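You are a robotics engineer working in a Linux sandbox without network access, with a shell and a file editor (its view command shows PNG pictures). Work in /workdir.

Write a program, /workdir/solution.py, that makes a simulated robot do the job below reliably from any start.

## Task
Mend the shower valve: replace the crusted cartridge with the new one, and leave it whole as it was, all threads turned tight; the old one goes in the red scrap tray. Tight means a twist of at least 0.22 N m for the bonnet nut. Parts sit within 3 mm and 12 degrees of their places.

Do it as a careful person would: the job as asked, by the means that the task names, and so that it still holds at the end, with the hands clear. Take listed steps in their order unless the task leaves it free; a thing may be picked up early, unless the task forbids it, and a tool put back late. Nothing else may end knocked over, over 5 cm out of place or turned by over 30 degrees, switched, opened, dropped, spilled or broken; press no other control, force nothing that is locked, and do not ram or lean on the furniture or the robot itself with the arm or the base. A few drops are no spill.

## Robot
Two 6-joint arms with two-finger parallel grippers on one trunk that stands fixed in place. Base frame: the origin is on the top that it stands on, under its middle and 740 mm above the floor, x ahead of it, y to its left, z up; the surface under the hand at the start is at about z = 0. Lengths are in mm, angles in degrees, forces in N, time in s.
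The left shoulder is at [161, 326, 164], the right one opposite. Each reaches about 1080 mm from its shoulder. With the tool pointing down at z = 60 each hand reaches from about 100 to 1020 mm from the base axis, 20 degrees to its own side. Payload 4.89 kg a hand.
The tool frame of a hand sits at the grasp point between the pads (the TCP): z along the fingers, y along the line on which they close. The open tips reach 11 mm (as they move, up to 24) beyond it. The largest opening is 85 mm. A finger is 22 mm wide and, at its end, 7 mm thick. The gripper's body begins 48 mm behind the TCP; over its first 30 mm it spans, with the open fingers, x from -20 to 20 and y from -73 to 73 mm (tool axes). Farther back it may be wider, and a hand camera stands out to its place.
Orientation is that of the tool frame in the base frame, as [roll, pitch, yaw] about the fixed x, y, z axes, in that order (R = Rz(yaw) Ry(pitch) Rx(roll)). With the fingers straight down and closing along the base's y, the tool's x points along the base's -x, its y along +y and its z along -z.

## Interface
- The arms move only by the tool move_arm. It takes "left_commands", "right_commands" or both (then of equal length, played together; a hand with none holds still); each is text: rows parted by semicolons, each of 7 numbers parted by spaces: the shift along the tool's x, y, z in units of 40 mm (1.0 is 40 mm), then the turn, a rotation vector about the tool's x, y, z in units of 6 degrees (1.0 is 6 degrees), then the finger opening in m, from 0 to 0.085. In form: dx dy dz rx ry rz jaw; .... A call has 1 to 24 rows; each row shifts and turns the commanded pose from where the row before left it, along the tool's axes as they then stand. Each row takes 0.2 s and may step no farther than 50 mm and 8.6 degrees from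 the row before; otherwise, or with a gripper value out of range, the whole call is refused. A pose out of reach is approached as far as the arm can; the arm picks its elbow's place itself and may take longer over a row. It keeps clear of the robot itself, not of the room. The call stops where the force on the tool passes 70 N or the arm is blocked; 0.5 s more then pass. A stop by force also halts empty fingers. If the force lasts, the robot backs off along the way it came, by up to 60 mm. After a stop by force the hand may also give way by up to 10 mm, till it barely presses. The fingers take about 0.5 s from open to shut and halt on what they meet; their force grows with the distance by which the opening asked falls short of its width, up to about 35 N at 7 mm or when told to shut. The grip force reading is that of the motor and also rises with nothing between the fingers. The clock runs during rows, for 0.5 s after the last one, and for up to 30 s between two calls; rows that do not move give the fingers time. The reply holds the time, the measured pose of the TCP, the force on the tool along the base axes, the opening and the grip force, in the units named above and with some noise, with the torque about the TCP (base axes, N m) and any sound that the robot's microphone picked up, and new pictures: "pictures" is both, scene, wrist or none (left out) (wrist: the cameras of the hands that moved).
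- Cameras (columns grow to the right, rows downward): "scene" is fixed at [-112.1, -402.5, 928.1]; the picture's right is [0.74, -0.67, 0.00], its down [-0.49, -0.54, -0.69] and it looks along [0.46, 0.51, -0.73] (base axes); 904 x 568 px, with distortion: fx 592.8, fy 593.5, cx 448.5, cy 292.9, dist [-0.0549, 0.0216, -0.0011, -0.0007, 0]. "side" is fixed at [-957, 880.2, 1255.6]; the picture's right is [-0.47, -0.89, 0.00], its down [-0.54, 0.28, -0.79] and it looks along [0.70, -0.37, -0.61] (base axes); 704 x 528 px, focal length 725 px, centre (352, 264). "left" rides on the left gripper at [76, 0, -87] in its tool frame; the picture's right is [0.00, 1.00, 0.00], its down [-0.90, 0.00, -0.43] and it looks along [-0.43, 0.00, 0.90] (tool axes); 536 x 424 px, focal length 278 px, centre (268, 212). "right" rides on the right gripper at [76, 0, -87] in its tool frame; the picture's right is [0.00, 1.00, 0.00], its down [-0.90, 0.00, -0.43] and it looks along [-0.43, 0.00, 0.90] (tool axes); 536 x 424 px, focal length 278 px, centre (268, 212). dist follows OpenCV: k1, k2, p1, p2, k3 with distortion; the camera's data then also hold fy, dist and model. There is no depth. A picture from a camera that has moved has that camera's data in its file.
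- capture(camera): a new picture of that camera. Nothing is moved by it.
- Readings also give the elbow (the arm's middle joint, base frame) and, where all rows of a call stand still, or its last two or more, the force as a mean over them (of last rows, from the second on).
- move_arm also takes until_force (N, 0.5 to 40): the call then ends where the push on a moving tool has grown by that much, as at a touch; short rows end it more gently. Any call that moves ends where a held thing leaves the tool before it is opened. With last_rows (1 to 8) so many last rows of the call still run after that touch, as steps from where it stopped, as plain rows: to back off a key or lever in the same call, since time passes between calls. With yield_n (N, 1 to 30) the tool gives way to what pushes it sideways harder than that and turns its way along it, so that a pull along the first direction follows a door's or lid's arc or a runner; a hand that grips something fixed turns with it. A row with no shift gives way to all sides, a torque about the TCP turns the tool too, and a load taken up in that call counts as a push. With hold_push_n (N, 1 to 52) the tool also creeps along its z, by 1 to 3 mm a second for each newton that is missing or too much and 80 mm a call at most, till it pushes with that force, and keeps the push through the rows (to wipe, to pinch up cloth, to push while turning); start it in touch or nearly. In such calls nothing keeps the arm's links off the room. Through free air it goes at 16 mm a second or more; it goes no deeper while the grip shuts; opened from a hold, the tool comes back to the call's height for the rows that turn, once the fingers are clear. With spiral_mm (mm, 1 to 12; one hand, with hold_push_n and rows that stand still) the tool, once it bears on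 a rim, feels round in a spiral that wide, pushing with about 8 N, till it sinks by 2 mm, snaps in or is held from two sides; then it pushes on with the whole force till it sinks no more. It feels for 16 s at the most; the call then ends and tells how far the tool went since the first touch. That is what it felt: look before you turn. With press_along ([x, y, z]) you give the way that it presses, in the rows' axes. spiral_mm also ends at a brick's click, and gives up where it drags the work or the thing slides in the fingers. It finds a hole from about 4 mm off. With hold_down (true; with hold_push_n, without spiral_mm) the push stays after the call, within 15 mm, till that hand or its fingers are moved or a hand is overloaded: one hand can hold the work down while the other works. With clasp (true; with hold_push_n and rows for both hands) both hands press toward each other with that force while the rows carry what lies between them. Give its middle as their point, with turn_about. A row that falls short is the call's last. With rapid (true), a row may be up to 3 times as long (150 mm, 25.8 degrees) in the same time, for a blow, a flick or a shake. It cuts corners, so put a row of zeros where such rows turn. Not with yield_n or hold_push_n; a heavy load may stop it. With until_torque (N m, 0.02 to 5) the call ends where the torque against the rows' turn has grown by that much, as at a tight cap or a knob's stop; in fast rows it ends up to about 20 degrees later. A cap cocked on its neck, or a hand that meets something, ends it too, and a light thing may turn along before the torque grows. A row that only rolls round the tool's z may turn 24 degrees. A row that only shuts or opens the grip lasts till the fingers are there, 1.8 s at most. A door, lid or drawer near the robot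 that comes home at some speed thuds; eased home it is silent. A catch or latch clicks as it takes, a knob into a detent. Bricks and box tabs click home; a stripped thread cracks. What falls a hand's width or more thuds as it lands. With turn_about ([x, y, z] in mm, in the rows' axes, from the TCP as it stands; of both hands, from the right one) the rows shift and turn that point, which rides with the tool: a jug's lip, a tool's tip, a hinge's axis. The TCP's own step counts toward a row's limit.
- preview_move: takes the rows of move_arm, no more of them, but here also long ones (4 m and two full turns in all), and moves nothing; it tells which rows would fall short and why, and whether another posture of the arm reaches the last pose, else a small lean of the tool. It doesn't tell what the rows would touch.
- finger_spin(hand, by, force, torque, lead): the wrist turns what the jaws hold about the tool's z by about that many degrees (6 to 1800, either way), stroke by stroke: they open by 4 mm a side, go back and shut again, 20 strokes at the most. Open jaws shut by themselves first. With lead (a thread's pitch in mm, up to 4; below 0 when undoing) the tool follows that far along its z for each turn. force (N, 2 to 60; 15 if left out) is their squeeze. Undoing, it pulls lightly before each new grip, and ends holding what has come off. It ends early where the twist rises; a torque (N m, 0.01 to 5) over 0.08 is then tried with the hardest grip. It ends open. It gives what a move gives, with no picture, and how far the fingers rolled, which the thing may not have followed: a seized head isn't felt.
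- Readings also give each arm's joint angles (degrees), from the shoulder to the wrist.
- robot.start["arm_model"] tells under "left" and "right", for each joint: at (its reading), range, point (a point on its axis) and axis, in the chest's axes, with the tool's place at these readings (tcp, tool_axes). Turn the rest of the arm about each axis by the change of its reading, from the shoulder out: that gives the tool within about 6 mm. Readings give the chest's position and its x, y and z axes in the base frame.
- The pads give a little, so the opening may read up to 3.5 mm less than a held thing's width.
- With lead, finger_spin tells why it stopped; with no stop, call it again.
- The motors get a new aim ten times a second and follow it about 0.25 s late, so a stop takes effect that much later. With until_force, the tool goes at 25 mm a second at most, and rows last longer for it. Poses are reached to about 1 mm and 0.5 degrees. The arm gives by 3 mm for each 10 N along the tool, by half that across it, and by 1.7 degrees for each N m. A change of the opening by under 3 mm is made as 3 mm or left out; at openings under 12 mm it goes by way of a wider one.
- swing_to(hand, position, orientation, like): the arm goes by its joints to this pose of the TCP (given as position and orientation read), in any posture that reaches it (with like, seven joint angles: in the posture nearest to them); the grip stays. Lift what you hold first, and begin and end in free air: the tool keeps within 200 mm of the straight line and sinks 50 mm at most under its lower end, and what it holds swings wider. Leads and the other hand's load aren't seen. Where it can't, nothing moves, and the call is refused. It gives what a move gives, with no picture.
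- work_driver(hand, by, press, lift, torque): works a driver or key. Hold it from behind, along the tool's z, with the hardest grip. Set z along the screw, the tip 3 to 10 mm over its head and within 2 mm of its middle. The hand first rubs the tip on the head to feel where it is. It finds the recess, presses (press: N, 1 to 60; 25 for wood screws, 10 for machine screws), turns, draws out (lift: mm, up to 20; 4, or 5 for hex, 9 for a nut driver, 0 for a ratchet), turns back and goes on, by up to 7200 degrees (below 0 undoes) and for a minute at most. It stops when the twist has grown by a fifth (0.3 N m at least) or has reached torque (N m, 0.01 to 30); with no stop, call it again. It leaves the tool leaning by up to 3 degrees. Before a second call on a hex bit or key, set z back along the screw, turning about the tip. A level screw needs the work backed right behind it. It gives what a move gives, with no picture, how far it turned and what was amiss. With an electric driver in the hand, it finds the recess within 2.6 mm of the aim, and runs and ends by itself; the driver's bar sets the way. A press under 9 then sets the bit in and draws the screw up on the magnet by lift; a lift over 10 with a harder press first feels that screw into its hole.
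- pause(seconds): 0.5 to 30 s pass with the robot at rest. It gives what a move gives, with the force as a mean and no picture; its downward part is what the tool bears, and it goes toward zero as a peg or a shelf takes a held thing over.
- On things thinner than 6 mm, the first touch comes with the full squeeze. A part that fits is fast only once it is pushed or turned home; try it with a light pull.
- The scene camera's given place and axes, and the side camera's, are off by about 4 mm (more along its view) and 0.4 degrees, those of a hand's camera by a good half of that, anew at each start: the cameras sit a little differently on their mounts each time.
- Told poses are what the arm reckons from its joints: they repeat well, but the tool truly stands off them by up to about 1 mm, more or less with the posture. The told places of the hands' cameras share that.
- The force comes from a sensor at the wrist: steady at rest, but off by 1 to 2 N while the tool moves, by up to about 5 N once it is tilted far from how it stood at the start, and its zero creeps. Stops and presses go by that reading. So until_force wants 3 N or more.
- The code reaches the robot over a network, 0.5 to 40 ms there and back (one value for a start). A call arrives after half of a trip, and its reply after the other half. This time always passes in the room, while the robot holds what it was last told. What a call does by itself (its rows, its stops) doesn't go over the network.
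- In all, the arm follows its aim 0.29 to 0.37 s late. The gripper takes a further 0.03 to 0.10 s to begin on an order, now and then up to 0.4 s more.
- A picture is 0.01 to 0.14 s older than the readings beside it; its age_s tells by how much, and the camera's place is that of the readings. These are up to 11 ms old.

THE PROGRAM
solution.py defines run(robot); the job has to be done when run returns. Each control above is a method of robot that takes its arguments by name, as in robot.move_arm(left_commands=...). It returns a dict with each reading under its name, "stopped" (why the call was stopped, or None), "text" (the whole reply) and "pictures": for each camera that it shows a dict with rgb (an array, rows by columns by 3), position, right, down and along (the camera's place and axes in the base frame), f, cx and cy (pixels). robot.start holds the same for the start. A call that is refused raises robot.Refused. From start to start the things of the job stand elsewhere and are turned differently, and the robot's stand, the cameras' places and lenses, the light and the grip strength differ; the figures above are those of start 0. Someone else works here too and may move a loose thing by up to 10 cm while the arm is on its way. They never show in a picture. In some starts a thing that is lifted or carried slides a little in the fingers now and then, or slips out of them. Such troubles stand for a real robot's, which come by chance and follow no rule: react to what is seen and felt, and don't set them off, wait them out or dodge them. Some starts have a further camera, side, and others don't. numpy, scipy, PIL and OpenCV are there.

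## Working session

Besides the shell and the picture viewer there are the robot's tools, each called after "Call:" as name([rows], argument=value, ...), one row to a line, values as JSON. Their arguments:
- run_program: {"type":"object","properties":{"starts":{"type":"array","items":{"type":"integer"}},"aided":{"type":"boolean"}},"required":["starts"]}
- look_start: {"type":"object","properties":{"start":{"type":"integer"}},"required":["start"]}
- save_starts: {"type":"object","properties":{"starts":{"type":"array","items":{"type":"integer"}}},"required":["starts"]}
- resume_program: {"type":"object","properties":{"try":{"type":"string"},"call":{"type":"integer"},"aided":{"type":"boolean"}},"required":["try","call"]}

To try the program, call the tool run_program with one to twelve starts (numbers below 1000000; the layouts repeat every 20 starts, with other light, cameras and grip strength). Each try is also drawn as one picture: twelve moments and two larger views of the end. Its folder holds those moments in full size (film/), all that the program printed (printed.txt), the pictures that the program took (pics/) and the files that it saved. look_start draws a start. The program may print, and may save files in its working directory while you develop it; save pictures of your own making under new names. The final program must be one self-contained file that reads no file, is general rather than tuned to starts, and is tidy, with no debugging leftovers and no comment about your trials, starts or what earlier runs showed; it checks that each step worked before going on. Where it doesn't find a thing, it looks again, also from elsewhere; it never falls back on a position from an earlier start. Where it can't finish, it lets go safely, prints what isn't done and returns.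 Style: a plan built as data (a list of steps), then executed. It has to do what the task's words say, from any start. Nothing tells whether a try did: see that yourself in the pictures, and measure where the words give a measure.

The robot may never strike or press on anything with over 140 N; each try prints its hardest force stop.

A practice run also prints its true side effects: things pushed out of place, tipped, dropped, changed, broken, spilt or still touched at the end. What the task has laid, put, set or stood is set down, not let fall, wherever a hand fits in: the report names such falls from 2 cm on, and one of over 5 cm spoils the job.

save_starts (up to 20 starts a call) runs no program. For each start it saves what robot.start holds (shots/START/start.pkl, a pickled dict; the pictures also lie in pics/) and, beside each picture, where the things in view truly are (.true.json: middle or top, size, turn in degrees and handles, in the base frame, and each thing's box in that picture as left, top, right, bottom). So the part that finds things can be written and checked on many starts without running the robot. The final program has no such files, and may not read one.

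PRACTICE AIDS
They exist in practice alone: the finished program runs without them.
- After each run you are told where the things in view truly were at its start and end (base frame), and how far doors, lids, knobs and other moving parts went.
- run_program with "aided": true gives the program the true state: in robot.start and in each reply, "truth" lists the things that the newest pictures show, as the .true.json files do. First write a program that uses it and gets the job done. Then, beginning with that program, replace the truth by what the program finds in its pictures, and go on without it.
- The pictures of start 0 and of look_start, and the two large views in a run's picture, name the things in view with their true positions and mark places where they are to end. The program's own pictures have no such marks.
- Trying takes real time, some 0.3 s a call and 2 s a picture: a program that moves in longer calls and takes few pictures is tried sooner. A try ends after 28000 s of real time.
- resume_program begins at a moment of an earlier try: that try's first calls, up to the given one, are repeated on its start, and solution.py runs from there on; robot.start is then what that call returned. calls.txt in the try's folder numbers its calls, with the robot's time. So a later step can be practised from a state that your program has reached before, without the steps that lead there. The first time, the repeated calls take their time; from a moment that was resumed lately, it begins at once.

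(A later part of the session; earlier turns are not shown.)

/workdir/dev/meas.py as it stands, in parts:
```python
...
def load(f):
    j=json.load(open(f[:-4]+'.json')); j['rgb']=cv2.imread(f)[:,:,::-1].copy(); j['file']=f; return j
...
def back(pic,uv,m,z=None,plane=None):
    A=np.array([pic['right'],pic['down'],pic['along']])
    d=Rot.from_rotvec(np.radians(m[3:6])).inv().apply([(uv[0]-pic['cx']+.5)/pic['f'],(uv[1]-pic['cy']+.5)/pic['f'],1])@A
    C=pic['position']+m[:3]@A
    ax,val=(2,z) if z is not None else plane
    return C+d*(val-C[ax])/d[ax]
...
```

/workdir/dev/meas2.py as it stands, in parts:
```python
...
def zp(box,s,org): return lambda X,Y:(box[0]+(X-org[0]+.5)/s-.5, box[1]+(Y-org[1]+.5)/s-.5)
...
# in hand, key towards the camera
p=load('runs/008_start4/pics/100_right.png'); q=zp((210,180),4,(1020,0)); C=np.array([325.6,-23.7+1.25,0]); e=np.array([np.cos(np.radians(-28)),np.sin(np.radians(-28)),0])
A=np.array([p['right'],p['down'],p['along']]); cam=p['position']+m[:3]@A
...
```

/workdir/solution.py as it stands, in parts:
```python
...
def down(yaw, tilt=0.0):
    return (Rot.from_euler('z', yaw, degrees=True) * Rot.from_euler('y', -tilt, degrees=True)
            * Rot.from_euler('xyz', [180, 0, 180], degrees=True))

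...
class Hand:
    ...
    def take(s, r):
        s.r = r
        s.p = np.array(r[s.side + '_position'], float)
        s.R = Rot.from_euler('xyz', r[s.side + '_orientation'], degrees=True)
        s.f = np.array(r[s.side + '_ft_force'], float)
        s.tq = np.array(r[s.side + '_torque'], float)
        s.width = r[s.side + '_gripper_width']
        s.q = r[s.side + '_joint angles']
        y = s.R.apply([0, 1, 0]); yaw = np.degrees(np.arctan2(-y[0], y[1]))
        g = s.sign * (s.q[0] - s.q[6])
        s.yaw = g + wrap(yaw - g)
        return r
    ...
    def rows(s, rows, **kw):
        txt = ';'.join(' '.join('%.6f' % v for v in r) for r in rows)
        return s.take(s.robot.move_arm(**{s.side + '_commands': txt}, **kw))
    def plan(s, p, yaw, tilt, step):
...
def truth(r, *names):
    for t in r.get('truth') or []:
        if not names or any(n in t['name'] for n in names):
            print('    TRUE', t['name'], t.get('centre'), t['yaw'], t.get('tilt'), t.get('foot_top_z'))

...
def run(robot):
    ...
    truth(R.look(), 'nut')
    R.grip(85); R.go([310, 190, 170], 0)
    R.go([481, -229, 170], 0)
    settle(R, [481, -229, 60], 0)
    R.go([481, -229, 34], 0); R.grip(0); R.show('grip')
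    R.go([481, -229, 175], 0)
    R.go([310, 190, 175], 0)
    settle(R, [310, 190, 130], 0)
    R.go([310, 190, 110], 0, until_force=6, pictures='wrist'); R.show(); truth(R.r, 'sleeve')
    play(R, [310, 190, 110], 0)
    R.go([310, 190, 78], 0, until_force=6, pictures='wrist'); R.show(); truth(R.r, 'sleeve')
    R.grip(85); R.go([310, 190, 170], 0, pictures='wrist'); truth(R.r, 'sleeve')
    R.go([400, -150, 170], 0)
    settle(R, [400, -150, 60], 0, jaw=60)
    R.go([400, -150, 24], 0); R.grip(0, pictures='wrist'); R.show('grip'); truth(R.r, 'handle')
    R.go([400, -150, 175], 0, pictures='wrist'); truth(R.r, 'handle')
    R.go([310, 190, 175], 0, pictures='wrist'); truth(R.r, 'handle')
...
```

View /workdir/dev/a.png

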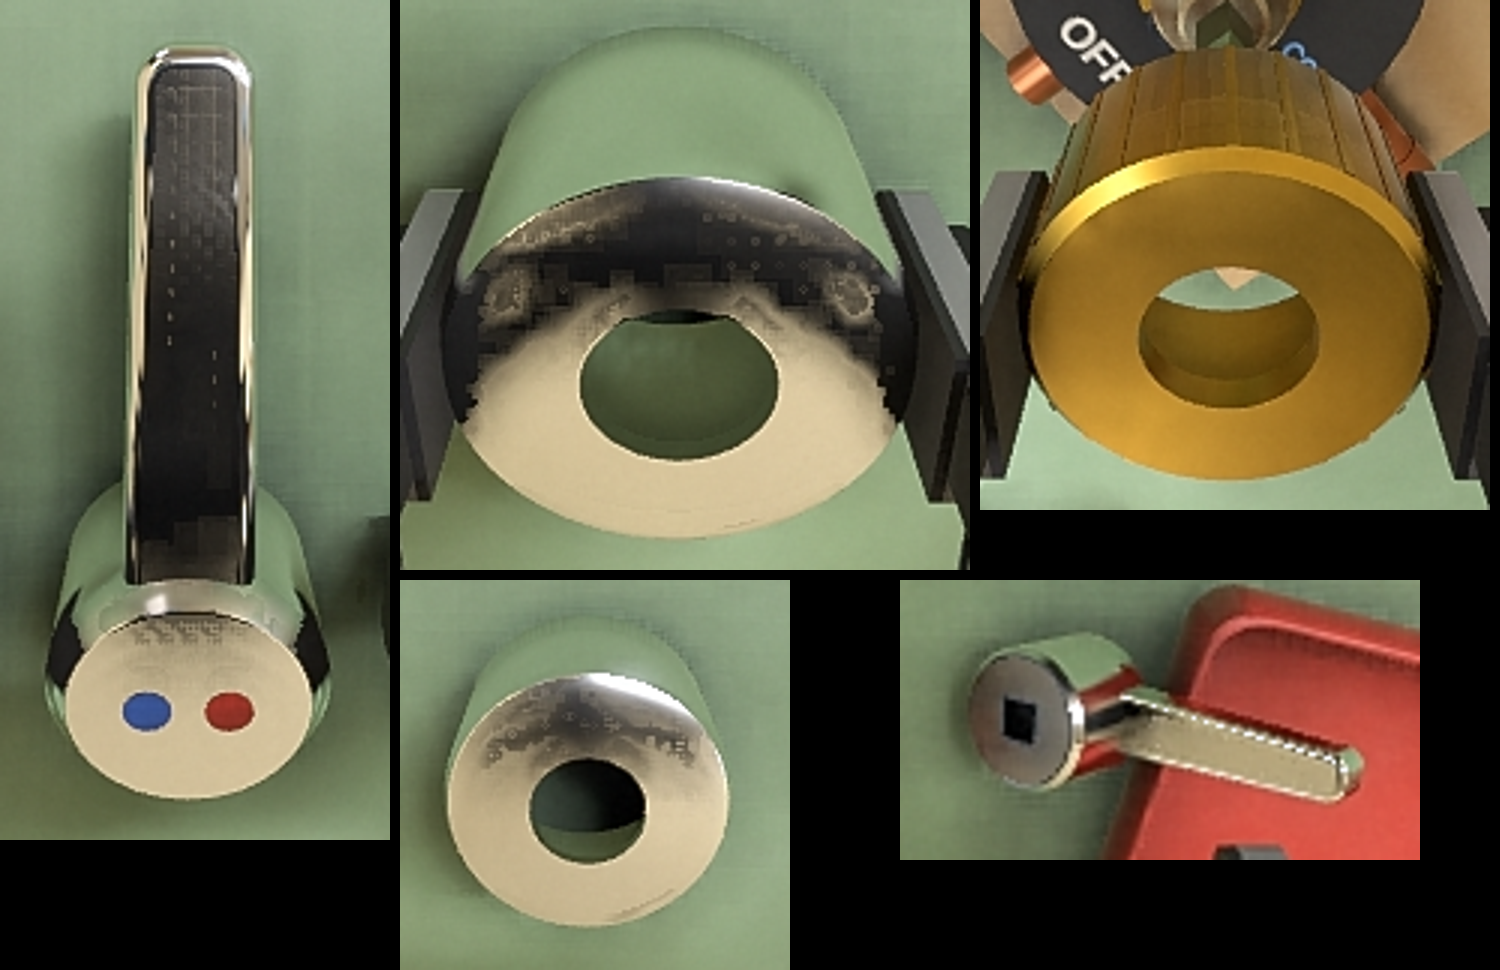

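```bash
cd /workdir && cat > dev/tri.py <<'EOF'
import pickle, numpy as np, cv2
np.set_printoptions(precision=0,suppress=True)
def ray(s,cam,uv):
    p=pickle.load(open(f'shots/{s}/start.pkl','rb'))['pictures'][cam]
    K=np.array([[p['f'],0,p['cx']],[0,p.get('fy',p['f']),p['cy']],[0,0,1]])
    x=cv2.undistortPoints(np.array([[uv]],float),K,p.get('dist',np.zeros(5)))[0,0]
    d=x[0]*p['right']+x[1]*p['down']+p['along']; return p['position'],d/np.linalg.norm(d)
def tri(*L):
    A=np.zeros((3,3));b=np.zeros(3)
    for l in L:
        c,d=ray(*l); M=np.eye(3)-np.outer(d,d); A+=M; b+=M@c
    return np.linalg.solve(A,b)
def onz(l,z=0,ax=2):
    c,d=ray(*l); return c+d*(z-c[ax])/d[ax]
print('ring',tri((0,'scene',(270,527)),(2,'scene',(622,347)),(3,'scene',(264,450)),(1,'scene',(810,385))))
print('end',tri((0,'scene',(360,462)),(2,'scene',(555,333)),(3,'scene',(340,404))))
print('foot',tri((0,'scene',(322,497)),(2,'scene',(595,338)),(3,'scene',(302,418)),(1,'scene',(765,368))))
print('joint',tri((2,'scene',(725,60)),(3,'scene',(122,32)),(0,'side',(600,85))))
print('top',onz((0,'side',(585,15)),0,1))
print('leaflet 4',onz((4,'scene',(504,244))),onz((4,'scene',(702,446))),onz((4,'scene',(604,66)),265),onz((4,'scene',(867,248)),265))
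print('leaflet 13',onz((13,'side',(353,351))),onz((13,'side',(245,418))),onz((13,'side',(114,273))),onz((13,'side',(100,125)),265))
print('bench 2',onz((2,'scene',(119,471))),onz((2,'scene',(670,228))), 'bench 3',onz((3,'scene',(74,362))),onz((3,'scene',(364,221))),onz((3,'scene',(870,432))))
EOF
python3 dev/tri.py; sed -i 's/C=np.array(\[325.6,-23.7+1.25,0\])/C=np.array([322.2,-22.1+1.25,0])/' dev/meas2.py; cat >> dev/meas2.py <<'EOF'
print('---')
p=load('runs/004_start4/pics/011_right.png'); q=zp((210,70),3,(0,0)); H=np.array([400,-150+1.25,0])
print('dots',[back(p,q(*u),m,32)-H for u in [(147,711),(229,711),(123,711),(65,705),(311,705),(188,613),(188,798)]])
for z in (22,24,26,28): print('lever',z,[back(p,q(*u),m,z)-H for u in [(137,80),(253,80),(195,44),(126,560),(254,560)]])
print('hub',[back(p,q(*u),m,29)-H for u in [(45,680),(331,680),(188,580)]])
p=load('runs/004_start4/pics/025_right.png'); q=zp((210,140),3,(400,580)); H=np.array([480.5,-229.5+1.25,0])
print('sleeve hole',[back(p,q(*u),m,44)-H for u in [(529,811),(647,811),(588,758),(588,864)]])
for z in (38,40,42): print('sleeve rim',z,[back(p,q(*u),m,z)-H for u in [(446,803),(730,803),(588,673),(588,926)]])
p=load('runs/007_start4/pics/059_right.png') if 0 else load(sorted(glob.glob('runs/007_start4/pics/*right.png'))[0]); print(p['file'])
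p=load('runs/004_start4/pics/030_right.png'); H=V
import cv2
cv2.imwrite('dev/a.png',cv2.resize(p['rgb'][190:370,190:360,::-1],None,fx=4,fy=4,interpolation=cv2.INTER_CUBIC))
EOF
python3 dev/meas2.py | tail -28
```

```text
ring [-84.  -0. 111.]
end [ 69.  -2. 104.]
foot [-17.  -7. 118.]
joint [-162.   -1.  768.]
top [-93.  -0. 858.]
leaflet 4 [478. 363.  -0.] [397. -54.   0.] [621. 331. 265.] [541. -82. 265.]
leaflet 13 [419. 298.   0.] [598. 363.   0.] [739. -28.   0.] [700. -37. 265.]
bench 2 [765. 665.   0.] [ -89. -702.    0.] bench 3 [-117.  619.    0.] [744. 617.   0.] [ 732. -737.   -0.]
key top outer [21.5   3.81 39.12]
key top outer [21.5  -3.86 39.  ]
key top inner [17.2   0.08 37.55]
key low [21.5   3.82 26.4 ]
key low [21.5   0.01 23.21]
band top [17.5  -0.12 12.89]
band low [17.5  -0.21  2.03]
body cham [17.5   0.15 45.16]
body top [16.7   0.15 46.64]
neck low [11.    0.09 46.99]
neck top [10.    0.22 63.53]
stem foot [ 4.5   4.36 62.3 ]
stem foot [ 4.5  -4.65 62.19]
stem sh [ 4.5   4.49 80.91]
stem sh [ 4.5  -4.3  80.82]
stem top [ 3.2   3.09 82.58]
---
dots [array([ 0.61, -5.5 , 32.  ]), array([ 0.6,  4.5, 32. ]), array([ 0.61, -8.43, 32.  ]), array([ -0.34, -15.45,  32.  ]), array([-0.37, 14.43, 32.  ]), array([-14.15,  -0.6 ,  32.  ]), array([15.42, -0.4 , 32.  ])]
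lever 22 [array([-70.11,  -5.79,  22.  ]), array([-70.11,   5.44,  22.  ]), array([-73.28,  -0.21,  22.  ]), array([-14.57,  -8.22,  22.  ]), array([-14.59,   7.79,  22.  ])]
lever 24 [array([-70.2 ,  -5.71,  24.  ]), array([-70.2 ,   5.27,  24.  ]), array([-73.3 ,  -0.25,  24.  ]), array([-15.94,  -8.08,  24.  ]), array([-15.95,   7.56,  24.  ])]
lever 26 [array([-70.3 ,  -5.62,  26.  ]), array([-70.29,   5.09,  26.  ]), array([-73.32,  -0.3 ,  26.  ]), array([-17.3 ,  -7.94,  26.  ]), array([-17.31,   7.33,  26.  ])]
lever 28 [array([-70.39,  -5.54,  28.  ]), array([-70.39,   4.92,  28.  ]), array([-73.34,  -0.34,  28.  ]), array([-18.67,  -7.8 ,  28.  ]), array([-18.68,   7.11,  28.  ])]
hub [array([ -1.54, -18.22,  29.  ]), array([-1.58, 17.26, 29.  ]), array([-16.57,  -0.58,  29.  ])]
sleeve hole [array([ -0.34, -12.23,  44.  ]), array([-0.34, 11.59, 44.  ]), array([-11.93,  -0.39,  44.  ]), array([11.97, -0.24, 44.  ])]
sleeve rim 38 [array([  0.78, -29.93,  38.  ]), array([ 0.76, 29.41, 38.  ]), array([-27.33,  -0.4 ,  38.  ]), array([31.47, -0.05, 38.  ])]
sleeve rim 40 [array([ -0.19, -29.58,  40.  ]), array([-0.2, 29. , 40. ]), array([-27.94,  -0.43,  40.  ]), array([30.11, -0.09, 40.  ])]
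sleeve rim 42 [array([ -1.16, -29.23,  42.  ]), array([-1.17, 28.6 , 42.  ]), array([-28.55,  -0.46,  42.  ]), array([28.75, -0.12, 42.  ])]
runs/007_start4/pics/061_right.png
```

```bash
cd /workdir && cat > dev/p1_motion.py <<'EOF'
import itertools
from dataclasses import dataclass

import cv2
import numpy as np
from scipy.optimize import least_squares
from scipy.spatial.transform import Rotation as Rot


class Trouble(Exception):
    """A step did not work; it may be tried again after a new look."""


# ---------------------------------------------------------------------------------------------
# Poses: 4 x 4 matrices, in mm and degrees
# ---------------------------------------------------------------------------------------------

DOWN = np.diag([-1.0, 1.0, -1.0, 1.0])      # fingers down, the hand camera on the -x side
inv = np.linalg.inv
norm = np.linalg.norm


def frame(x=0.0, y=0.0, z=0.0, yaw=0.0):
    c, s = np.cos(np.radians(yaw)), np.sin(np.radians(yaw))
    return np.array([[c, -s, 0, x], [s, c, 0, y], [0, 0, 1, z], [0, 0, 0, 1.0]])


def twist(shift=(0, 0, 0), turn=(0, 0, 0)):
    """The pose with that shift and that rotation vector."""
    T = np.eye(4)
    T[:3, :3], T[:3, 3] = cv2.Rodrigues(np.radians(np.array(turn, float)))[0], shift
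    return T


def turn_of(T):
    return Rot.from_matrix(T[:3, :3]).as_rotvec(degrees=True)


def yaw_of(T):
    return np.degrees(np.arctan2(-T[0, 1], T[1, 1]))


def angle(a, b):
    return np.degrees(np.arccos(np.clip(np.dot(a, b) / norm(a) / norm(b), -1, 1)))


def tilt_of(T):
    return angle(T[:3, 2], (0, 0, 1))


def apply(T, points):
    """Points moved by one pose, or by each of a stack of poses."""
    return np.asarray(points, float) @ np.swapaxes(T[..., :3, :3], -1, -2) + T[..., None, :3, 3]


def raised(T, dz):
    return frame(z=dz) @ T


def wrap(degrees):
    return (degrees + 180) % 360 - 180


def lean_and_yaw(T):
    """A tool pose as a turn about the vertical, followed by a lean away from straight down."""
    axis = np.cross((0, 0, -1), T[:3, 2])
    lean = axis / max(norm(axis), 1e-9) * angle((0, 0, -1), T[:3, 2])
    return lean, yaw_of(twist(turn=-lean) @ T)


def between(a, b, step=35.0, laps=0):
    """Tool poses from a (left out) to b, one for each row; laps takes the yaw the other way round."""
    (lean_a, yaw_a), (lean_b, yaw_b) = lean_and_yaw(a), lean_and_yaw(b)
    sweep, shift = wrap(yaw_b - yaw_a) + 360 * laps, b[:3, 3] - a[:3, 3]
    n = int(np.ceil(max(1, norm(shift) / step, (abs(sweep) + norm(lean_b - lean_a)) / 8)))
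    return [twist(a[:3, 3] + t * shift, lean_a + t * (lean_b - lean_a)) @ frame(yaw=yaw_a + t * sweep) @ DOWN
            for t in np.arange(1, n + 1) / n]


# ---------------------------------------------------------------------------------------------
# Clearance: the robot as balls, the things around it as convex solids
# ---------------------------------------------------------------------------------------------

def solid(T, faces):
    """A convex solid from faces (nx, ny, nz, distance) given in the frame T."""
    faces = np.array(faces, float)
    normals = faces[:, :3] @ T[:3, :3].T
    return normals, faces[:, 3] + normals @ T[:3, 3]


def block(T, x0, x1, y0, y1, z0, z1, more=()):
    return solid(T, [(-1, 0, 0, -x0), (1, 0, 0, x1), (0, -1, 0, -y0), (0, 1, 0, y1),
                     (0, 0, -1, -z0), (0, 0, 1, z1), *more])


def drum(T, r, z0, z1):
    sides = [(np.cos(a), np.sin(a), 0, r) for a in np.radians(np.arange(0, 360, 30))]
    return solid(T, sides + [(0, 0, -1, -z0), (0, 0, 1, z1)])


def distance_to(shape, points):
    return (points @ shape[0].T - shape[1]).max(-1)


def rod(a, b, radius, n):
    """n balls (x, y, z, radius) from a to b."""
    t = np.linspace(0, 1, n)[:, None]
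    centres = np.asarray(a, float)[..., None, :] * (1 - t) + np.asarray(b, float)[..., None, :] * t
    return np.concatenate([centres, np.full(centres.shape[:-1] + (1,), float(radius))], -1)


def gap(balls, others):
    """The smallest distance between two sets of balls, for each pose."""
    apart = norm(balls[..., :, None, :3] - others[..., None, :, :3], axis=-1)
    return (apart - balls[..., :, None, 3] - others[..., None, :, 3]).min((-1, -2))


MAST = np.vstack([rod((0, 0, 30), (0, 0, 70), 50, 2), rod((-85, 0, 105), (70, 0, 105), 30, 6),
                  rod((-17, 0, 118), (-162, 0, 768), 24, 18), rod((-140, 0, 810), (-90, 0, 860), 60, 2)])
UPPER_ARM, FOREARM, WRIST_OFFSET, WRIST_LINK, TOOL_LENGTH, SHOULDER_Z = 425.0, 392.0, 134.0, 100.0, 242.0, 164.0
ROBOT_MARGIN = 14.0
OPEN = 85.0


def tip_depth(opening):
    """How far the finger tips reach beyond the TCP."""
    return 24.0 - 13.0 * (opening / OPEN) ** 2


def hand_balls(opening):
    half, tip = opening / 2, tip_depth(opening)
    balls = [(0, 0, -80, 36), (0, 0, -120, 46), (0, 0, -160, 46), (0, 0, -200, 42),
             (80, 0, -94, 28), (52, 0, -114, 22), (-48, 0, -108, 22)]
    for s in (-1, 1):
        balls += [(x, s * (half + 3.5), tip - z, 5) for x in (-6, 6) for z in (5, 17)]
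        balls += [(0, s * (half + 8), tip - 36, 13), (0, s * (half + 13), tip - 56, 17),
                  (0, s * (40 + half * 0.3), -68, 22)]
    return np.array(balls, float)


class Arm:
    """One arm: its kinematics, its readings and its moves."""

    def __init__(self, robot, side):
        self.robot, self.side = robot, side
        self.hand = 1 if side == 'right' else -1
        self.foot = np.array([*robot.start['arm_model'][side]['point'][0][:2], 0.0])
        self.read(robot.start)
        self.aim = self.pose.copy()         # the commanded pose, which the rows start from
        self.jaw = OPEN                     # the commanded opening

    def read(self, reply):
        self.reply = reply
        self.pose = np.eye(4)
        self.pose[:3, :3] = Rot.from_euler('xyz', reply[self.side + '_orientation'], degrees=True).as_matrix()
        self.pose[:3, 3] = reply[self.side + '_position']
        self.force = np.array(reply[self.side + '_ft_force'], float)
        self.torque = np.array(reply[self.side + '_torque'], float)
        self.width = reply[self.side + '_gripper_width']
        return reply

    def heading(self, points):
        d = np.asarray(points, float) - self.foot
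        reach = np.maximum(np.hypot(d[..., 0], d[..., 1]), WRIST_OFFSET)
        return np.arctan2(d[..., 1], d[..., 0]) - self.hand * np.arcsin(WRIST_OFFSET / reach)

    def posture(self, poses):
        """For a stack of tool poses: balls of the lower and the outer arm, reachability, wrist roll."""
        along, up = poses[:, :3, 2], np.array([0, 0, 1.0])
        wrist = poses[:, :3, 3] - TOOL_LENGTH * along
        h = self.heading(wrist)
        ahead = np.stack([np.cos(h), np.sin(h), 0 * h], 1)
        left = np.cross(up, ahead)
        inward = self.hand * left
        link = np.cross(along, left)
        bend = norm(link, axis=1)
        link /= np.maximum(bend, 1e-6)[:, None]
        shoulder = np.broadcast_to(self.foot + SHOULDER_Z * up, wrist.shape)
        knuckle = wrist - WRIST_LINK * link - WRIST_OFFSET * inward
        out, rise = ((knuckle - shoulder) * ahead).sum(1), knuckle[:, 2] - SHOULDER_Z
        span = np.hypot(out, rise)
        lean = np.arctan2(out, rise) - np.arccos(np.clip(
            (UPPER_ARM ** 2 + span ** 2 - FOREARM ** 2) / (2 * UPPER_ARM * span), -1, 1))
        elbow = shoulder + UPPER_ARM * (np.sin(lean)[:, None] * ahead + np.cos(lean)[:, None] * up)
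        roll = np.degrees(np.arctan2((poses[:, :3, 1] * link).sum(1), -(poses[:, :3, 0] * link).sum(1)))
        reachable = ((span > 128) & (span < 803) & (abs(roll) < 164) & (bend > 0.3) & (abs(np.degrees(h)) < 160)
                     & (norm((wrist - self.foot)[:, :2], axis=1) > WRIST_OFFSET + 25))
        lower = np.concatenate([
            rod(shoulder - 130 * up, shoulder + 20 * up, 62, 4),
            rod(shoulder + 60 * inward, shoulder + 158 * inward, 61, 4),
            rod(shoulder + 138 * inward, elbow + 138 * inward, 51, 12)], 1)
        outer = np.concatenate([
            rod(elbow + 27 * inward, elbow + 147 * inward, 56, 4),
            rod(elbow + 7 * inward, knuckle + 7 * inward, 42, 10),
            rod(knuckle - 13 * inward, knuckle + 127 * inward, 41, 4),
            rod(wrist - 110 * link, wrist + 10 * link, 41, 4),
            rod(wrist - 20 * along, wrist + 20 * along, 41, 2)], 1)
        return lower, outer, reachable, roll

    def balls(self, poses, local):
        centres = apply(poses, local[:, :3])
        return np.concatenate([centres, np.broadcast_to(local[:, 3:], centres.shape[:2] + (1,))], -1)

    def body(self):
        poses = self.aim[None]
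        return np.concatenate([*self.posture(poses)[:2], self.balls(poses, hand_balls(OPEN))], 1)[0]

    def rows(self, poses):
        rows = []
        for a, b in zip([self.aim, *poses], poses):
            step = inv(a) @ b
            rows.append(' '.join('%.6f' % v for v in (*step[:3, 3] / 40, *turn_of(step) / 6, self.jaw / 1000)))
        return {self.side + '_commands': ';'.join(rows)}

    def allowed(self, poses):
        """Whether the robot itself finds every pose of the path in reach."""
        stride = int(np.ceil(len(poses) / 24))
        try:
            reply = self.robot.preview_move(**self.rows(poses[::-stride][::-1]))
        except self.robot.Refused:
            return True
        return 'fall short' not in reply['text']

    def play(self, poses, **options):
        """Moves through the poses, one row each. True if the move was stopped."""
        for first in range(0, len(poses), 24):
            part = poses[first:first + 24]
            asked = {k: v for k, v in options.items() if k != 'pictures' or first + 24 >= len(poses)}
            reply = self.read(self.robot.move_arm(**self.rows(part), **asked))
            if 'out of reach' in reply['text']:
                self.aim = self.pose.copy()
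                raise Trouble('the %s arm fell short' % self.side)
            if reply['stopped']:
                line = part[-1][:3, 3] - self.aim[:3, 3]
                if 'until_force' not in options or norm(line) < 0.1 or 'as much as was asked' not in reply['stopped']:
                    self.aim = self.pose.copy()
                    raise Trouble(reply['stopped'])
                done = (self.pose[:3, 3] - self.aim[:3, 3]) @ line / (line @ line)
                self.aim = twist(done * line) @ self.aim
                return True
            self.aim = part[-1].copy()
        return False

    def trust_reading(self):
        """In free air the reading corrects the bookkeeping of the commanded pose."""
        error = inv(self.aim) @ self.pose
        self.aim = self.aim @ twist(error[:3, 3] * (1 if norm(error[:3, 3]) > 2 else 0.6), turn_of(error) * 0.35)

    def line(self, goal, step=35.0, **options):
        return self.play(between(self.aim, goal, step), **options)

    def rest(self, rows=2, **options):
        return self.play([self.aim] * rows, **options)

    def grip(self, opening):
        self.jaw = opening
        self.rest(1)


class Room:
    """What the arms must keep clear of, and the ways round it."""

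    def __init__(self, arms):
        self.arms = arms
        self.solids = {}                    # name -> list of convex solids

    def clearance(self, arm, poses, opening=OPEN, load=None, ignore=(), alone=False):
        """Spare room at each tool pose; negative where the pose will not do."""
        poses = np.asarray(poses)
        lower, outer, reachable, _ = arm.posture(poses)
        local = hand_balls(opening)
        fingers = arm.balls(poses, local)
        hand = fingers if load is None else arm.balls(poses, np.vstack([local, np.c_[load, np.full(len(load), 3.0)]]))
        whole = np.concatenate([lower[:, 4:], outer, hand], 1)
        others = [MAST] + [other.body() for other in self.arms if other is not arm and not alone]
        spare = np.minimum(gap(np.concatenate([outer[:, -6:], hand], 1), lower), gap(whole, np.vstack(others)))
        spare = np.minimum(spare - ROBOT_MARGIN, 6 * ((fingers[..., 2] - fingers[..., 3]).min(1) - 1))
        for name, shapes in self.solids.items():
            if name not in ignore:
                for shape in shapes:
                    spare = np.minimum(spare, (distance_to(shape, whole[..., :3]) - whole[..., 3]).min(1) - 4)
        return np.where(reachable, spare, -1000.0)

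    def routes(self, arm, goal, opening, load):
        """Clear paths to the goal as lists of legs, the low and short ones first."""
        start = arm.aim
        need = min(8.0, self.clearance(arm, [start, goal], opening, load).min() - 2)
        top = max(start[2, 3], goal[2, 3])
        middle = (start[:3, 3] + goal[:3, 3]) / 2
        ways = [(lift + 0.0, None) for lift in (0, 30, 70, 130, 200, 300)]
        ways += [(lift + reach, (reach * np.cos(a), reach * np.sin(a), lift)) for lift in (0, 70, 130, 200, 300)
                 for reach in (80, 160, 260) for a in np.radians(np.arange(0, 360, 45))]
        for lift, via in sorted(ways, key=lambda way: way[0]):
            height = top + (lift if via is None else via[2])
            a, b = raised(start, height - start[2, 3]), raised(goal, height - goal[2, 3])
            for laps in (0, 1, -1):
                cruise = between(a, b, 35, laps)
                if via is not None:
                    bow = np.array([*via[:2], 0])
                    cruise = between(a, b, norm(b[:3, 3] - a[:3, 3]) * 30 / (norm(b[:3, 3] - a[:3, 3]) + np.pi * norm(bow)) + 1e-3, laps)
                    cruise = [twist(bow * np.sin(np.pi * (k + 1) / len(cruise))) @ T for k, T in enumerate(cruise)]
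                legs = [leg for leg, (p, q) in ((between(start, a), (start, a)), (cruise, (0, 1)), (between(b, goal), (b, goal)))
                        if not np.allclose(p, q, atol=0.5)]
                path = np.array([start, *itertools.chain(*legs), goal])
                if abs(np.diff(arm.posture(path)[3])).max() > 60:
                    continue
                if self.clearance(arm, path[1:], opening, load).min() >= need:
                    yield legs
                break
EOF
cat > dev/spy.py <<'EOF'


# ---- development only -------------------------------------------------------------------------
import pickle, time
np.set_printoptions(precision=2, suppress=True, linewidth=160)
class Spy:
    def __init__(s, robot):
        s.r, s.start, s.Refused, s.n, s.tag, s.truth, s.time = robot, robot.start, robot.Refused, 0, '', {}, 0
        s.note(robot.start); s.calls = 0; s.hook = None
    def note(s, rep):
        for t in rep.get('truth') or []: s.truth[t['name']] = t
        s.time = rep.get('time', s.time)
    def __getattr__(s, name):
        def call(**kw):
            rep = getattr(s.r, name)(**kw); s.note(rep); s.calls += 1
            for cam, pic in (rep.get('pictures') or {}).items():
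                if cam in ('left', 'right') and cam + '_position' in rep:
                    s.n += 1
                    d = dict(png=cv2.imencode('.png', pic['rgb'][:, :, ::-1])[1], cam=cam, tag=s.tag, truth=rep.get('truth'), call=s.calls,
                             p=rep[cam + '_position'], o=rep[cam + '_orientation'], w=rep[cam + '_gripper_width'], f=pic['f'], cx=pic['cx'], cy=pic['cy'])
                    pickle.dump(d, open('v%03d.pkl' % s.n, 'wb'))
            if 'text' in rep and name != 'preview_move':
                extra = [l for l in rep['text'].split('\n') if not l.startswith(('left_', 'right_', 'chest', 'time', 'left joints', 'right joints', 'stopped in row', 'taken'))]
                if extra: print('   [%d %.0fs %s]' % (s.calls, s.time, name), ' | '.join(extra)[:230])
            if s.hook: s.hook(name, rep)
            return rep
        return call
EOF
cat > dev/aided.py <<'EOF'

NAMES = dict(handle='lever handle', sleeve='trim sleeve', nut='bonnet nut', old='crusted cartridge', new='new cartridge')
SEAT = dict(handle=97, sleeve=50, nut=55, old=36, new=36)
GRIP = dict(handle=24, sleeve=32, nut=25, old=58, new=58)
WIDTH = dict(handle=36, sleeve=60, nut=54, old=35, new=35)
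HEIGHT = dict(handle=32, sleeve=44, nut=32, old=82, new=82)
def outline(n):
    a = np.radians(np.arange(0, 360, 45)); P = np.c_[WIDTH[n] / 2 * np.cos(a), WIDTH[n] / 2 * np.sin(a), 0 * a]
    return np.vstack([P, [(-74, 0, 20), (-45, 0, 20)]]) if n == 'handle' else P
def shapes(n, T):
    return [drum(T, WIDTH[n] / 2, 0, HEIGHT[n])] + ([block(T, -74, 0, -8, 8, 18, 32)] if n == 'handle' else [])

def run(robot):
    robot = Spy(robot)
    L, R = Arm(robot, 'left'), Arm(robot, 'right')
    room = Room([L, R]); held = {}
    def true(n):
        t = robot.truth[NAMES[n]]; yaw = t['yaw'] + 90
        return frame(*t['centre'][:2], t['foot_top_z'][0], yaw) @ frame(dict(handle=28, old=2, new=2).get(n, 0))
    last = {}
    def hook(name, rep):
        if held and 'left_position' in rep:
            L.read(rep); n = held['n']; t = robot.truth[NAMES[n]]
            rel = np.r_[apply(inv(L.pose), [t['centre']])[0], t['tilt'], wrap(t['yaw'] - yaw_of(L.pose)), L.width]
            if 'rel' in held and (abs(rel - held['rel']) > [1.6, 1.6, 1.6, 1.5, 2.5, 1]).any() and name != 'finger_spin':
                print('  SLIDE', n, robot.tag, 'call', robot.calls, 't', robot.time, 'dt %.1f' % (robot.time - held['t']), L.pose[:3, 3], held['rel'], '->', rel, t['centre'])
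                held['rel'] = rel
            held.setdefault('rel', rel)
    robot.hook = hook
    def travel(arm, goal, load=None):
        for legs in room.routes(arm, goal, arm.jaw or arm.width, load):
            path = [T for leg in legs for T in leg + leg[-1:]]
            if arm.allowed(path):
                arm.play(path); arm.trust_reading(); return
            print('  preview refused', robot.tag, goal[:3, 3], room.clearance(arm, path, arm.jaw or arm.width, load).min())
        raise Trouble('no way to %s' % goal[:3, 3])
    def snap(tag):
        robot.tag = tag; L.rest(1, pictures='wrist')
    def best(poses, **kw):
        c = room.clearance(L, poses, **kw); return c
    for arm in (L, R): arm.line(raised(arm.aim, max(0, 380 - arm.aim[2, 3])))
    h = np.radians(45)
    travel(R, frame(60 + 190 * np.cos(h) - 134 * np.sin(h), -420 + 190 * np.sin(h) + 134 * np.cos(h), 680, 45) @ DOWN)
    for x, y, yaw in ((350, 400, -90), (350, 150, -90), (350, -80, -90), (330, 100, 0)):
        travel(L, frame(x, y, 380, yaw) @ DOWN); snap('survey')
    t = robot.truth['trim sleeve']; V = frame(*t['centre'][:2])
    t = robot.truth['leaflet']; F = frame(*t['centre'][:2], 0, t['yaw'] + 90) @ frame(-96)
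    room.solids['leaflet'] = [block(F, 0, 193, -210, 210, 0, 265, [(-.87, 0, .49, 0)])]
    t = robot.truth['red scrap tray']; TR = frame(*t['top'][:2], 0, t['yaw'])
    room.solids['tray'] = [block(TR, -65, 65, -80, 80, 0, 30)]
    room.solids['board'] = [block(V, -85, 85, -120, 120, 0, 36), drum(V, 60, 0, 50)]
    room.solids['valve'] = [drum(V, 22, 0, 66), drum(V, 7, 0, 118)]
    for n in ('handle', 'sleeve', 'new'): room.solids[n] = shapes(n, true(n))
    for yaw in (100, 10, -80, -170):
        T = V @ frame(0, 0, 175, yaw) @ DOWN
        if best([T])[0] > 0: travel(L, T); snap('calib')
        else: print('no calib view', yaw, best([T]))
    def look(n, T):
        k = 0
        for yaw in (-45, 45, -135, 0, -90, 90, 180):
            for back in ((0, 40)[k % 2],):
                P = frame(*T[:2, 3], T[2, 3] + HEIGHT[n] + 45, yaw) @ frame(back) @ DOWN
                if k < 2 and best([P])[0] > 0: travel(L, P); snap('look ' + n); k += 1
    def pick(n, T, turns, to=None, lift=15):
        C = [(T @ frame(0, 0, GRIP[n], a) @ DOWN, a) for a in turns]
        op = min(85, WIDTH[n] + 22)
        c = np.minimum(best([P for P, _ in C], opening=op, ignore=(n, 'valve', 'board') if T[2, 3] > 20 else (n,)), best([raised(P, 60) for P, _ in C], opening=op, ignore=(n, 'valve')))
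        if to is not None: c = np.minimum(c, best([to @ frame(0, 0, GRIP[n], a) @ DOWN for _, a in C], opening=op, ignore=(n, 'valve', 'board')))
        k = np.argmax(np.minimum(c, 20) - 0.01 * abs(np.array(turns))); P, a = C[k]; print('pick', n, T[:3, 3], 'turn', a, 'clear %.0f' % c[k])
        L.jaw = op
        travel(L, raised(P, max(HEIGHT[n], 118 - T[2, 3] if T[2, 3] > 20 else 0) - GRIP[n] + 38)); snap('over ' + n)
        t2 = true(n)
        if norm(t2[:2, 3] - T[:2, 3]) > 4:
            print('  MOVED', n, T[:3, 3], yaw_of(T), '->', t2[:3, 3], yaw_of(t2), 'call', robot.calls); room.solids[n] = shapes(n, t2); look(n, t2); return pick(n, t2, turns, to, lift)
        L.line(P); snap('at ' + n); L.grip(0); snap('held ' + n)
        if L.width < WIDTH[n] - 6: raise Trouble('missed ' + n + str(true(n)[:3, 3]))
        room.solids.pop(n, None); held.update(n=n, t=robot.time); held.pop('rel', None); hook('x', L.reply)
        G = inv(L.pose) @ T
        return G
    def lift(n, G, z):
        L.line(raised(L.aim, z - (L.aim @ G)[2, 3]), 12); snap('held ' + n)
        if L.width < WIDTH[n] - 6: raise Trouble('lost ' + n + str(robot.truth[NAMES[n]]))
    def put(n, G, T, hover):
        travel(L, raised(T @ inv(G), hover), apply(G, outline(n))); snap('held ' + n)
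        if L.width < WIDTH[n] - 6: raise Trouble('lost ' + n + str(robot.truth[NAMES[n]]))
        L.line(raised(T @ inv(G), hover)); L.trust_reading()
        for k in range(4):
            L.line(raised(T @ inv(G), -5), 5, until_force=5 if T[2, 3] < 20 else 10)
            err = (L.pose @ G)[2, 3] - T[2, 3]
            if err < 3: break
            print('  stuck', n, err, L.force); L.line(twist(L.force * [.2, .2, 0]) @ raised(L.aim, .5))
        print('put', n, T[:3, 3], 'err %.1f' % err, L.force)
    def release(n):
        held.clear(); L.grip(min(85, WIDTH[n] + 22)); L.line(raised(L.aim, 70)); snap('after ' + n); print('   now', robot.truth[NAMES[n]])
        room.solids[n] = shapes(n, true(n))
    def spot(n, G):
        C = [frame(x, y, 0, yaw) for x in range(120, 520, 25) for y in range(-300, 600, 25) for yaw in (0, -60)]
        P = np.array([T[:3, 3] for T in C]); free = np.min([distance_to(s, P + [0, 0, 10]) for S in room.solids.values() for s in S], 0)
        C = [T for T, f in zip(C, free) if f > 75]
        c = best([T @ inv(G) for T in C], load=apply(G, outline(n)))
        return C[np.argmax([min(ci, 30) * 5 - norm(T[:2, 3] - V[:2, 3]) for ci, T in zip(c, C)])]
    def spin(**kw):
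        L.read(robot.finger_spin(hand='left', **kw)); L.aim = L.pose.copy(); return L.reply['stopped']
    try:
        for n in ('handle', 'sleeve', 'nut', 'old'):
            G = pick(n, raised(V, SEAT[n]), [0])
            if n == 'nut':
                held.clear()
                for k in range(3):
                    if spin(by=-1800, force=30, lead=-1.5): break
                L.jaw = 0; snap('held nut'); T = true(n); T = frame(*V[:2, 3], T[2, 3], yaw_of(L.pose)); G = inv(L.pose) @ T
                held.update(n=n, t=robot.time); hook('x', L.reply)
            lift(n, G, 133 if n != 'old' else 82)
            if n == 'old':
                room.solids['valve'].pop()
                C = [TR @ frame(x, y, 4) @ frame(yaw=yaw - yaw_of(TR)) for x in (-25, 0, 25) for y in (-40, 0, 40) for yaw in (0, 60, -60, -120)]
                c = np.minimum(best([T @ inv(G) for T in C], opening=57, ignore=('tray',)), best([raised(T, 80) @ inv(G) for T in C], opening=57))
                k = np.argmax([min(ci, 20) * 5 - norm(T[:2, 3] - TR[:2, 3]) for ci, T in zip(c, C)]); print('tray clear', c[k])
                put(n, G, C[k], 45)
            else: put(n, G, spot(n, G), 18)
            release(n)
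        for n in ('new', 'nut', 'sleeve', 'handle'):
            look(n, true(n))
            T = true(n); S = raised(V, SEAT[n] + (5 if n == 'nut' else 0))
            if n == 'nut': T = frame(*T[:3, 3])
            G = pick(n, T, [0, 180] if n == 'handle' else list(range(-180, 180, 15)), S)
            lift(n, G, 18)
            put(n, G, S, (82 if n == 'new' else 133) - S[2, 3])
            if n == 'new': room.solids['valve'].append(drum(V, 7, 0, 118))
            if n == 'nut':
                held.clear()
                for k in range(3):
                    if spin(by=1800, force=30, lead=1.5, torque=0.4): break
            release(n)
    except Trouble as e:
        print('TROUBLE', e, 'call', robot.calls)
        snap('trouble')
EOF
cat dev/p1_motion.py dev/spy.py dev/aided.py > solution.py
```

```text
(no output)
```

Call:
run_program(starts=[9,0], aided=true)

```text
start 9: the program crashed; ended at 2 s after 2 calls; force stops 0; side effects: none; picture: runs/010_start9/film.png
truly, at the start (base frame, mm): new cartridge middle [157.0, -318.0, 41.0], turned -45.0 degrees; lever handle middle [282.0, -110.0, 113.0], turned -90.0 degrees; trim sleeve middle [310.0, -110.0, 72.0], turned -90.0 degrees; red scrap tray top [201.0, 170.0, 4.0], turned -78.0 degrees; leaflet middle [554.0, -196.0, 133.0], turned -100.0 degrees
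truly, at the end (base frame, mm): new cartridge middle [157.0, -318.0, 41.0], turned -45.0 degrees; lever handle middle [282.0, -110.0, 113.0], turned -90.0 degrees; trim sleeve middle [310.0, -110.0, 72.0], turned -90.0 degrees; red scrap tray top [201.0, 170.0, 4.0], turned -78.0 degrees; leaflet middle [554.0, -196.0, 133.0], turned -100.0 degrees
Traceback (most recent call last):
  File "solution.py", line 379, in run
    travel(R, frame(60 + 190 * np.cos(h) - 134 * np.sin(h), -420 + 190 * np.sin(h) + 134 * np.cos(h), 680, 45) @ DOWN)
    ~~~~~~^^^^^^^^^^^^^^^^^^^^^^^^^^^^^^^^^^^^^^^^^^^^^^^^^^^^^^^^^^^^^^^^^^^^^^^^^^^^^^^^^^^^^^^^^^^^^^^^^^^^^^^^^^^^
  File "solution.py", line 372, in travel
    raise Trouble('no way to %s' % goal[:3, 3])
<run_path>.Trouble: no way to [  99.6 -190.9  680. ]

start 0: the program crashed; ended at 2 s after 2 calls; force stops 0; side effects: none; picture: runs/010_start0/film.png
truly, at the start (base frame, mm): new cartridge middle [189.0, -6.0, 41.0], turned -137.0 degrees; lever handle middle [182.0, 190.0, 113.0], turned -90.0 degrees; trim sleeve middle [210.0, 190.0, 72.0], turned -90.0 degrees; red scrap tray top [240.0, 428.0, 4.0], turned -74.0 degrees; green coil middle [410.0, 730.0, 14.0], turned -173.0 degrees; leaflet middle [508.0, 85.0, 133.0], turned -76.0 degrees; scrap tray middle [240.0, 428.0, 15.0], turned -74.0 degrees
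truly, at the end (base frame, mm): new cartridge middle [189.0, -6.0, 41.0], turned -137.0 degrees; lever handle middle [182.0, 190.0, 113.0], turned -90.0 degrees; trim sleeve middle [210.0, 190.0, 72.0], turned -90.0 degrees; red scrap tray top [240.0, 428.0, 4.0], turned -74.0 degrees; green coil middle [410.0, 730.0, 14.0], turned -173.0 degrees
Traceback (most recent call last):
  File "solution.py", line 379, in run
    travel(R, frame(60 + 190 * np.cos(h) - 134 * np.sin(h), -420 + 190 * np.sin(h) + 134 * np.cos(h), 680, 45) @ DOWN)
    ~~~~~~^^^^^^^^^^^^^^^^^^^^^^^^^^^^^^^^^^^^^^^^^^^^^^^^^^^^^^^^^^^^^^^^^^^^^^^^^^^^^^^^^^^^^^^^^^^^^^^^^^^^^^^^^^^^
  File "solution.py", line 372, in travel
    raise Trouble('no way to %s' % goal[:3, 3])
<run_path>.Trouble: no way to [  99.6 -190.9  680. ]
```

```bash
cd /workdir; for d in $(ls -d runs/* | tail -2); do echo $d; cat $d/printed.txt | grep -v "   now" | cut -c1-200 | head -36; ls $d | head -8; done
```

```text
runs/010_start0
Traceback (most recent call last):
  File "solution.py", line 379, in run
    travel(R, frame(60 + 190 * np.cos(h) - 134 * np.sin(h), -420 + 190 * np.sin(h) + 134 * np.cos(h), 680, 45) @ DOWN)
    ~~~~~~^^^^^^^^^^^^^^^^^^^^^^^^^^^^^^^^^^^^^^^^^^^^^^^^^^^^^^^^^^^^^^^^^^^^^^^^^^^^^^^^^^^^^^^^^^^^^^^^^^^^^^^^^^^^
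  File "solution.py", line 372, in travel
    raise Trouble('no way to %s' % goal[:3, 3])
<run_path>.Trouble: no way to [  99.6 -190.9  680. ]
calls.txt
film
film.png
pics
printed.txt
solution.py
runs/010_start9
Traceback (most recent call last):
  File "solution.py", line 379, in run
    travel(R, frame(60 + 190 * np.cos(h) - 134 * np.sin(h), -420 + 190 * np.sin(h) + 134 * np.cos(h), 680, 45) @ DOWN)
    ~~~~~~^^^^^^^^^^^^^^^^^^^^^^^^^^^^^^^^^^^^^^^^^^^^^^^^^^^^^^^^^^^^^^^^^^^^^^^^^^^^^^^^^^^^^^^^^^^^^^^^^^^^^^^^^^^^
  File "solution.py", line 372, in travel
    raise Trouble('no way to %s' % goal[:3, 3])
<run_path>.Trouble: no way to [  99.6 -190.9  680. ]
calls.txt
film
film.png
pics
printed.txt
solution.py
```

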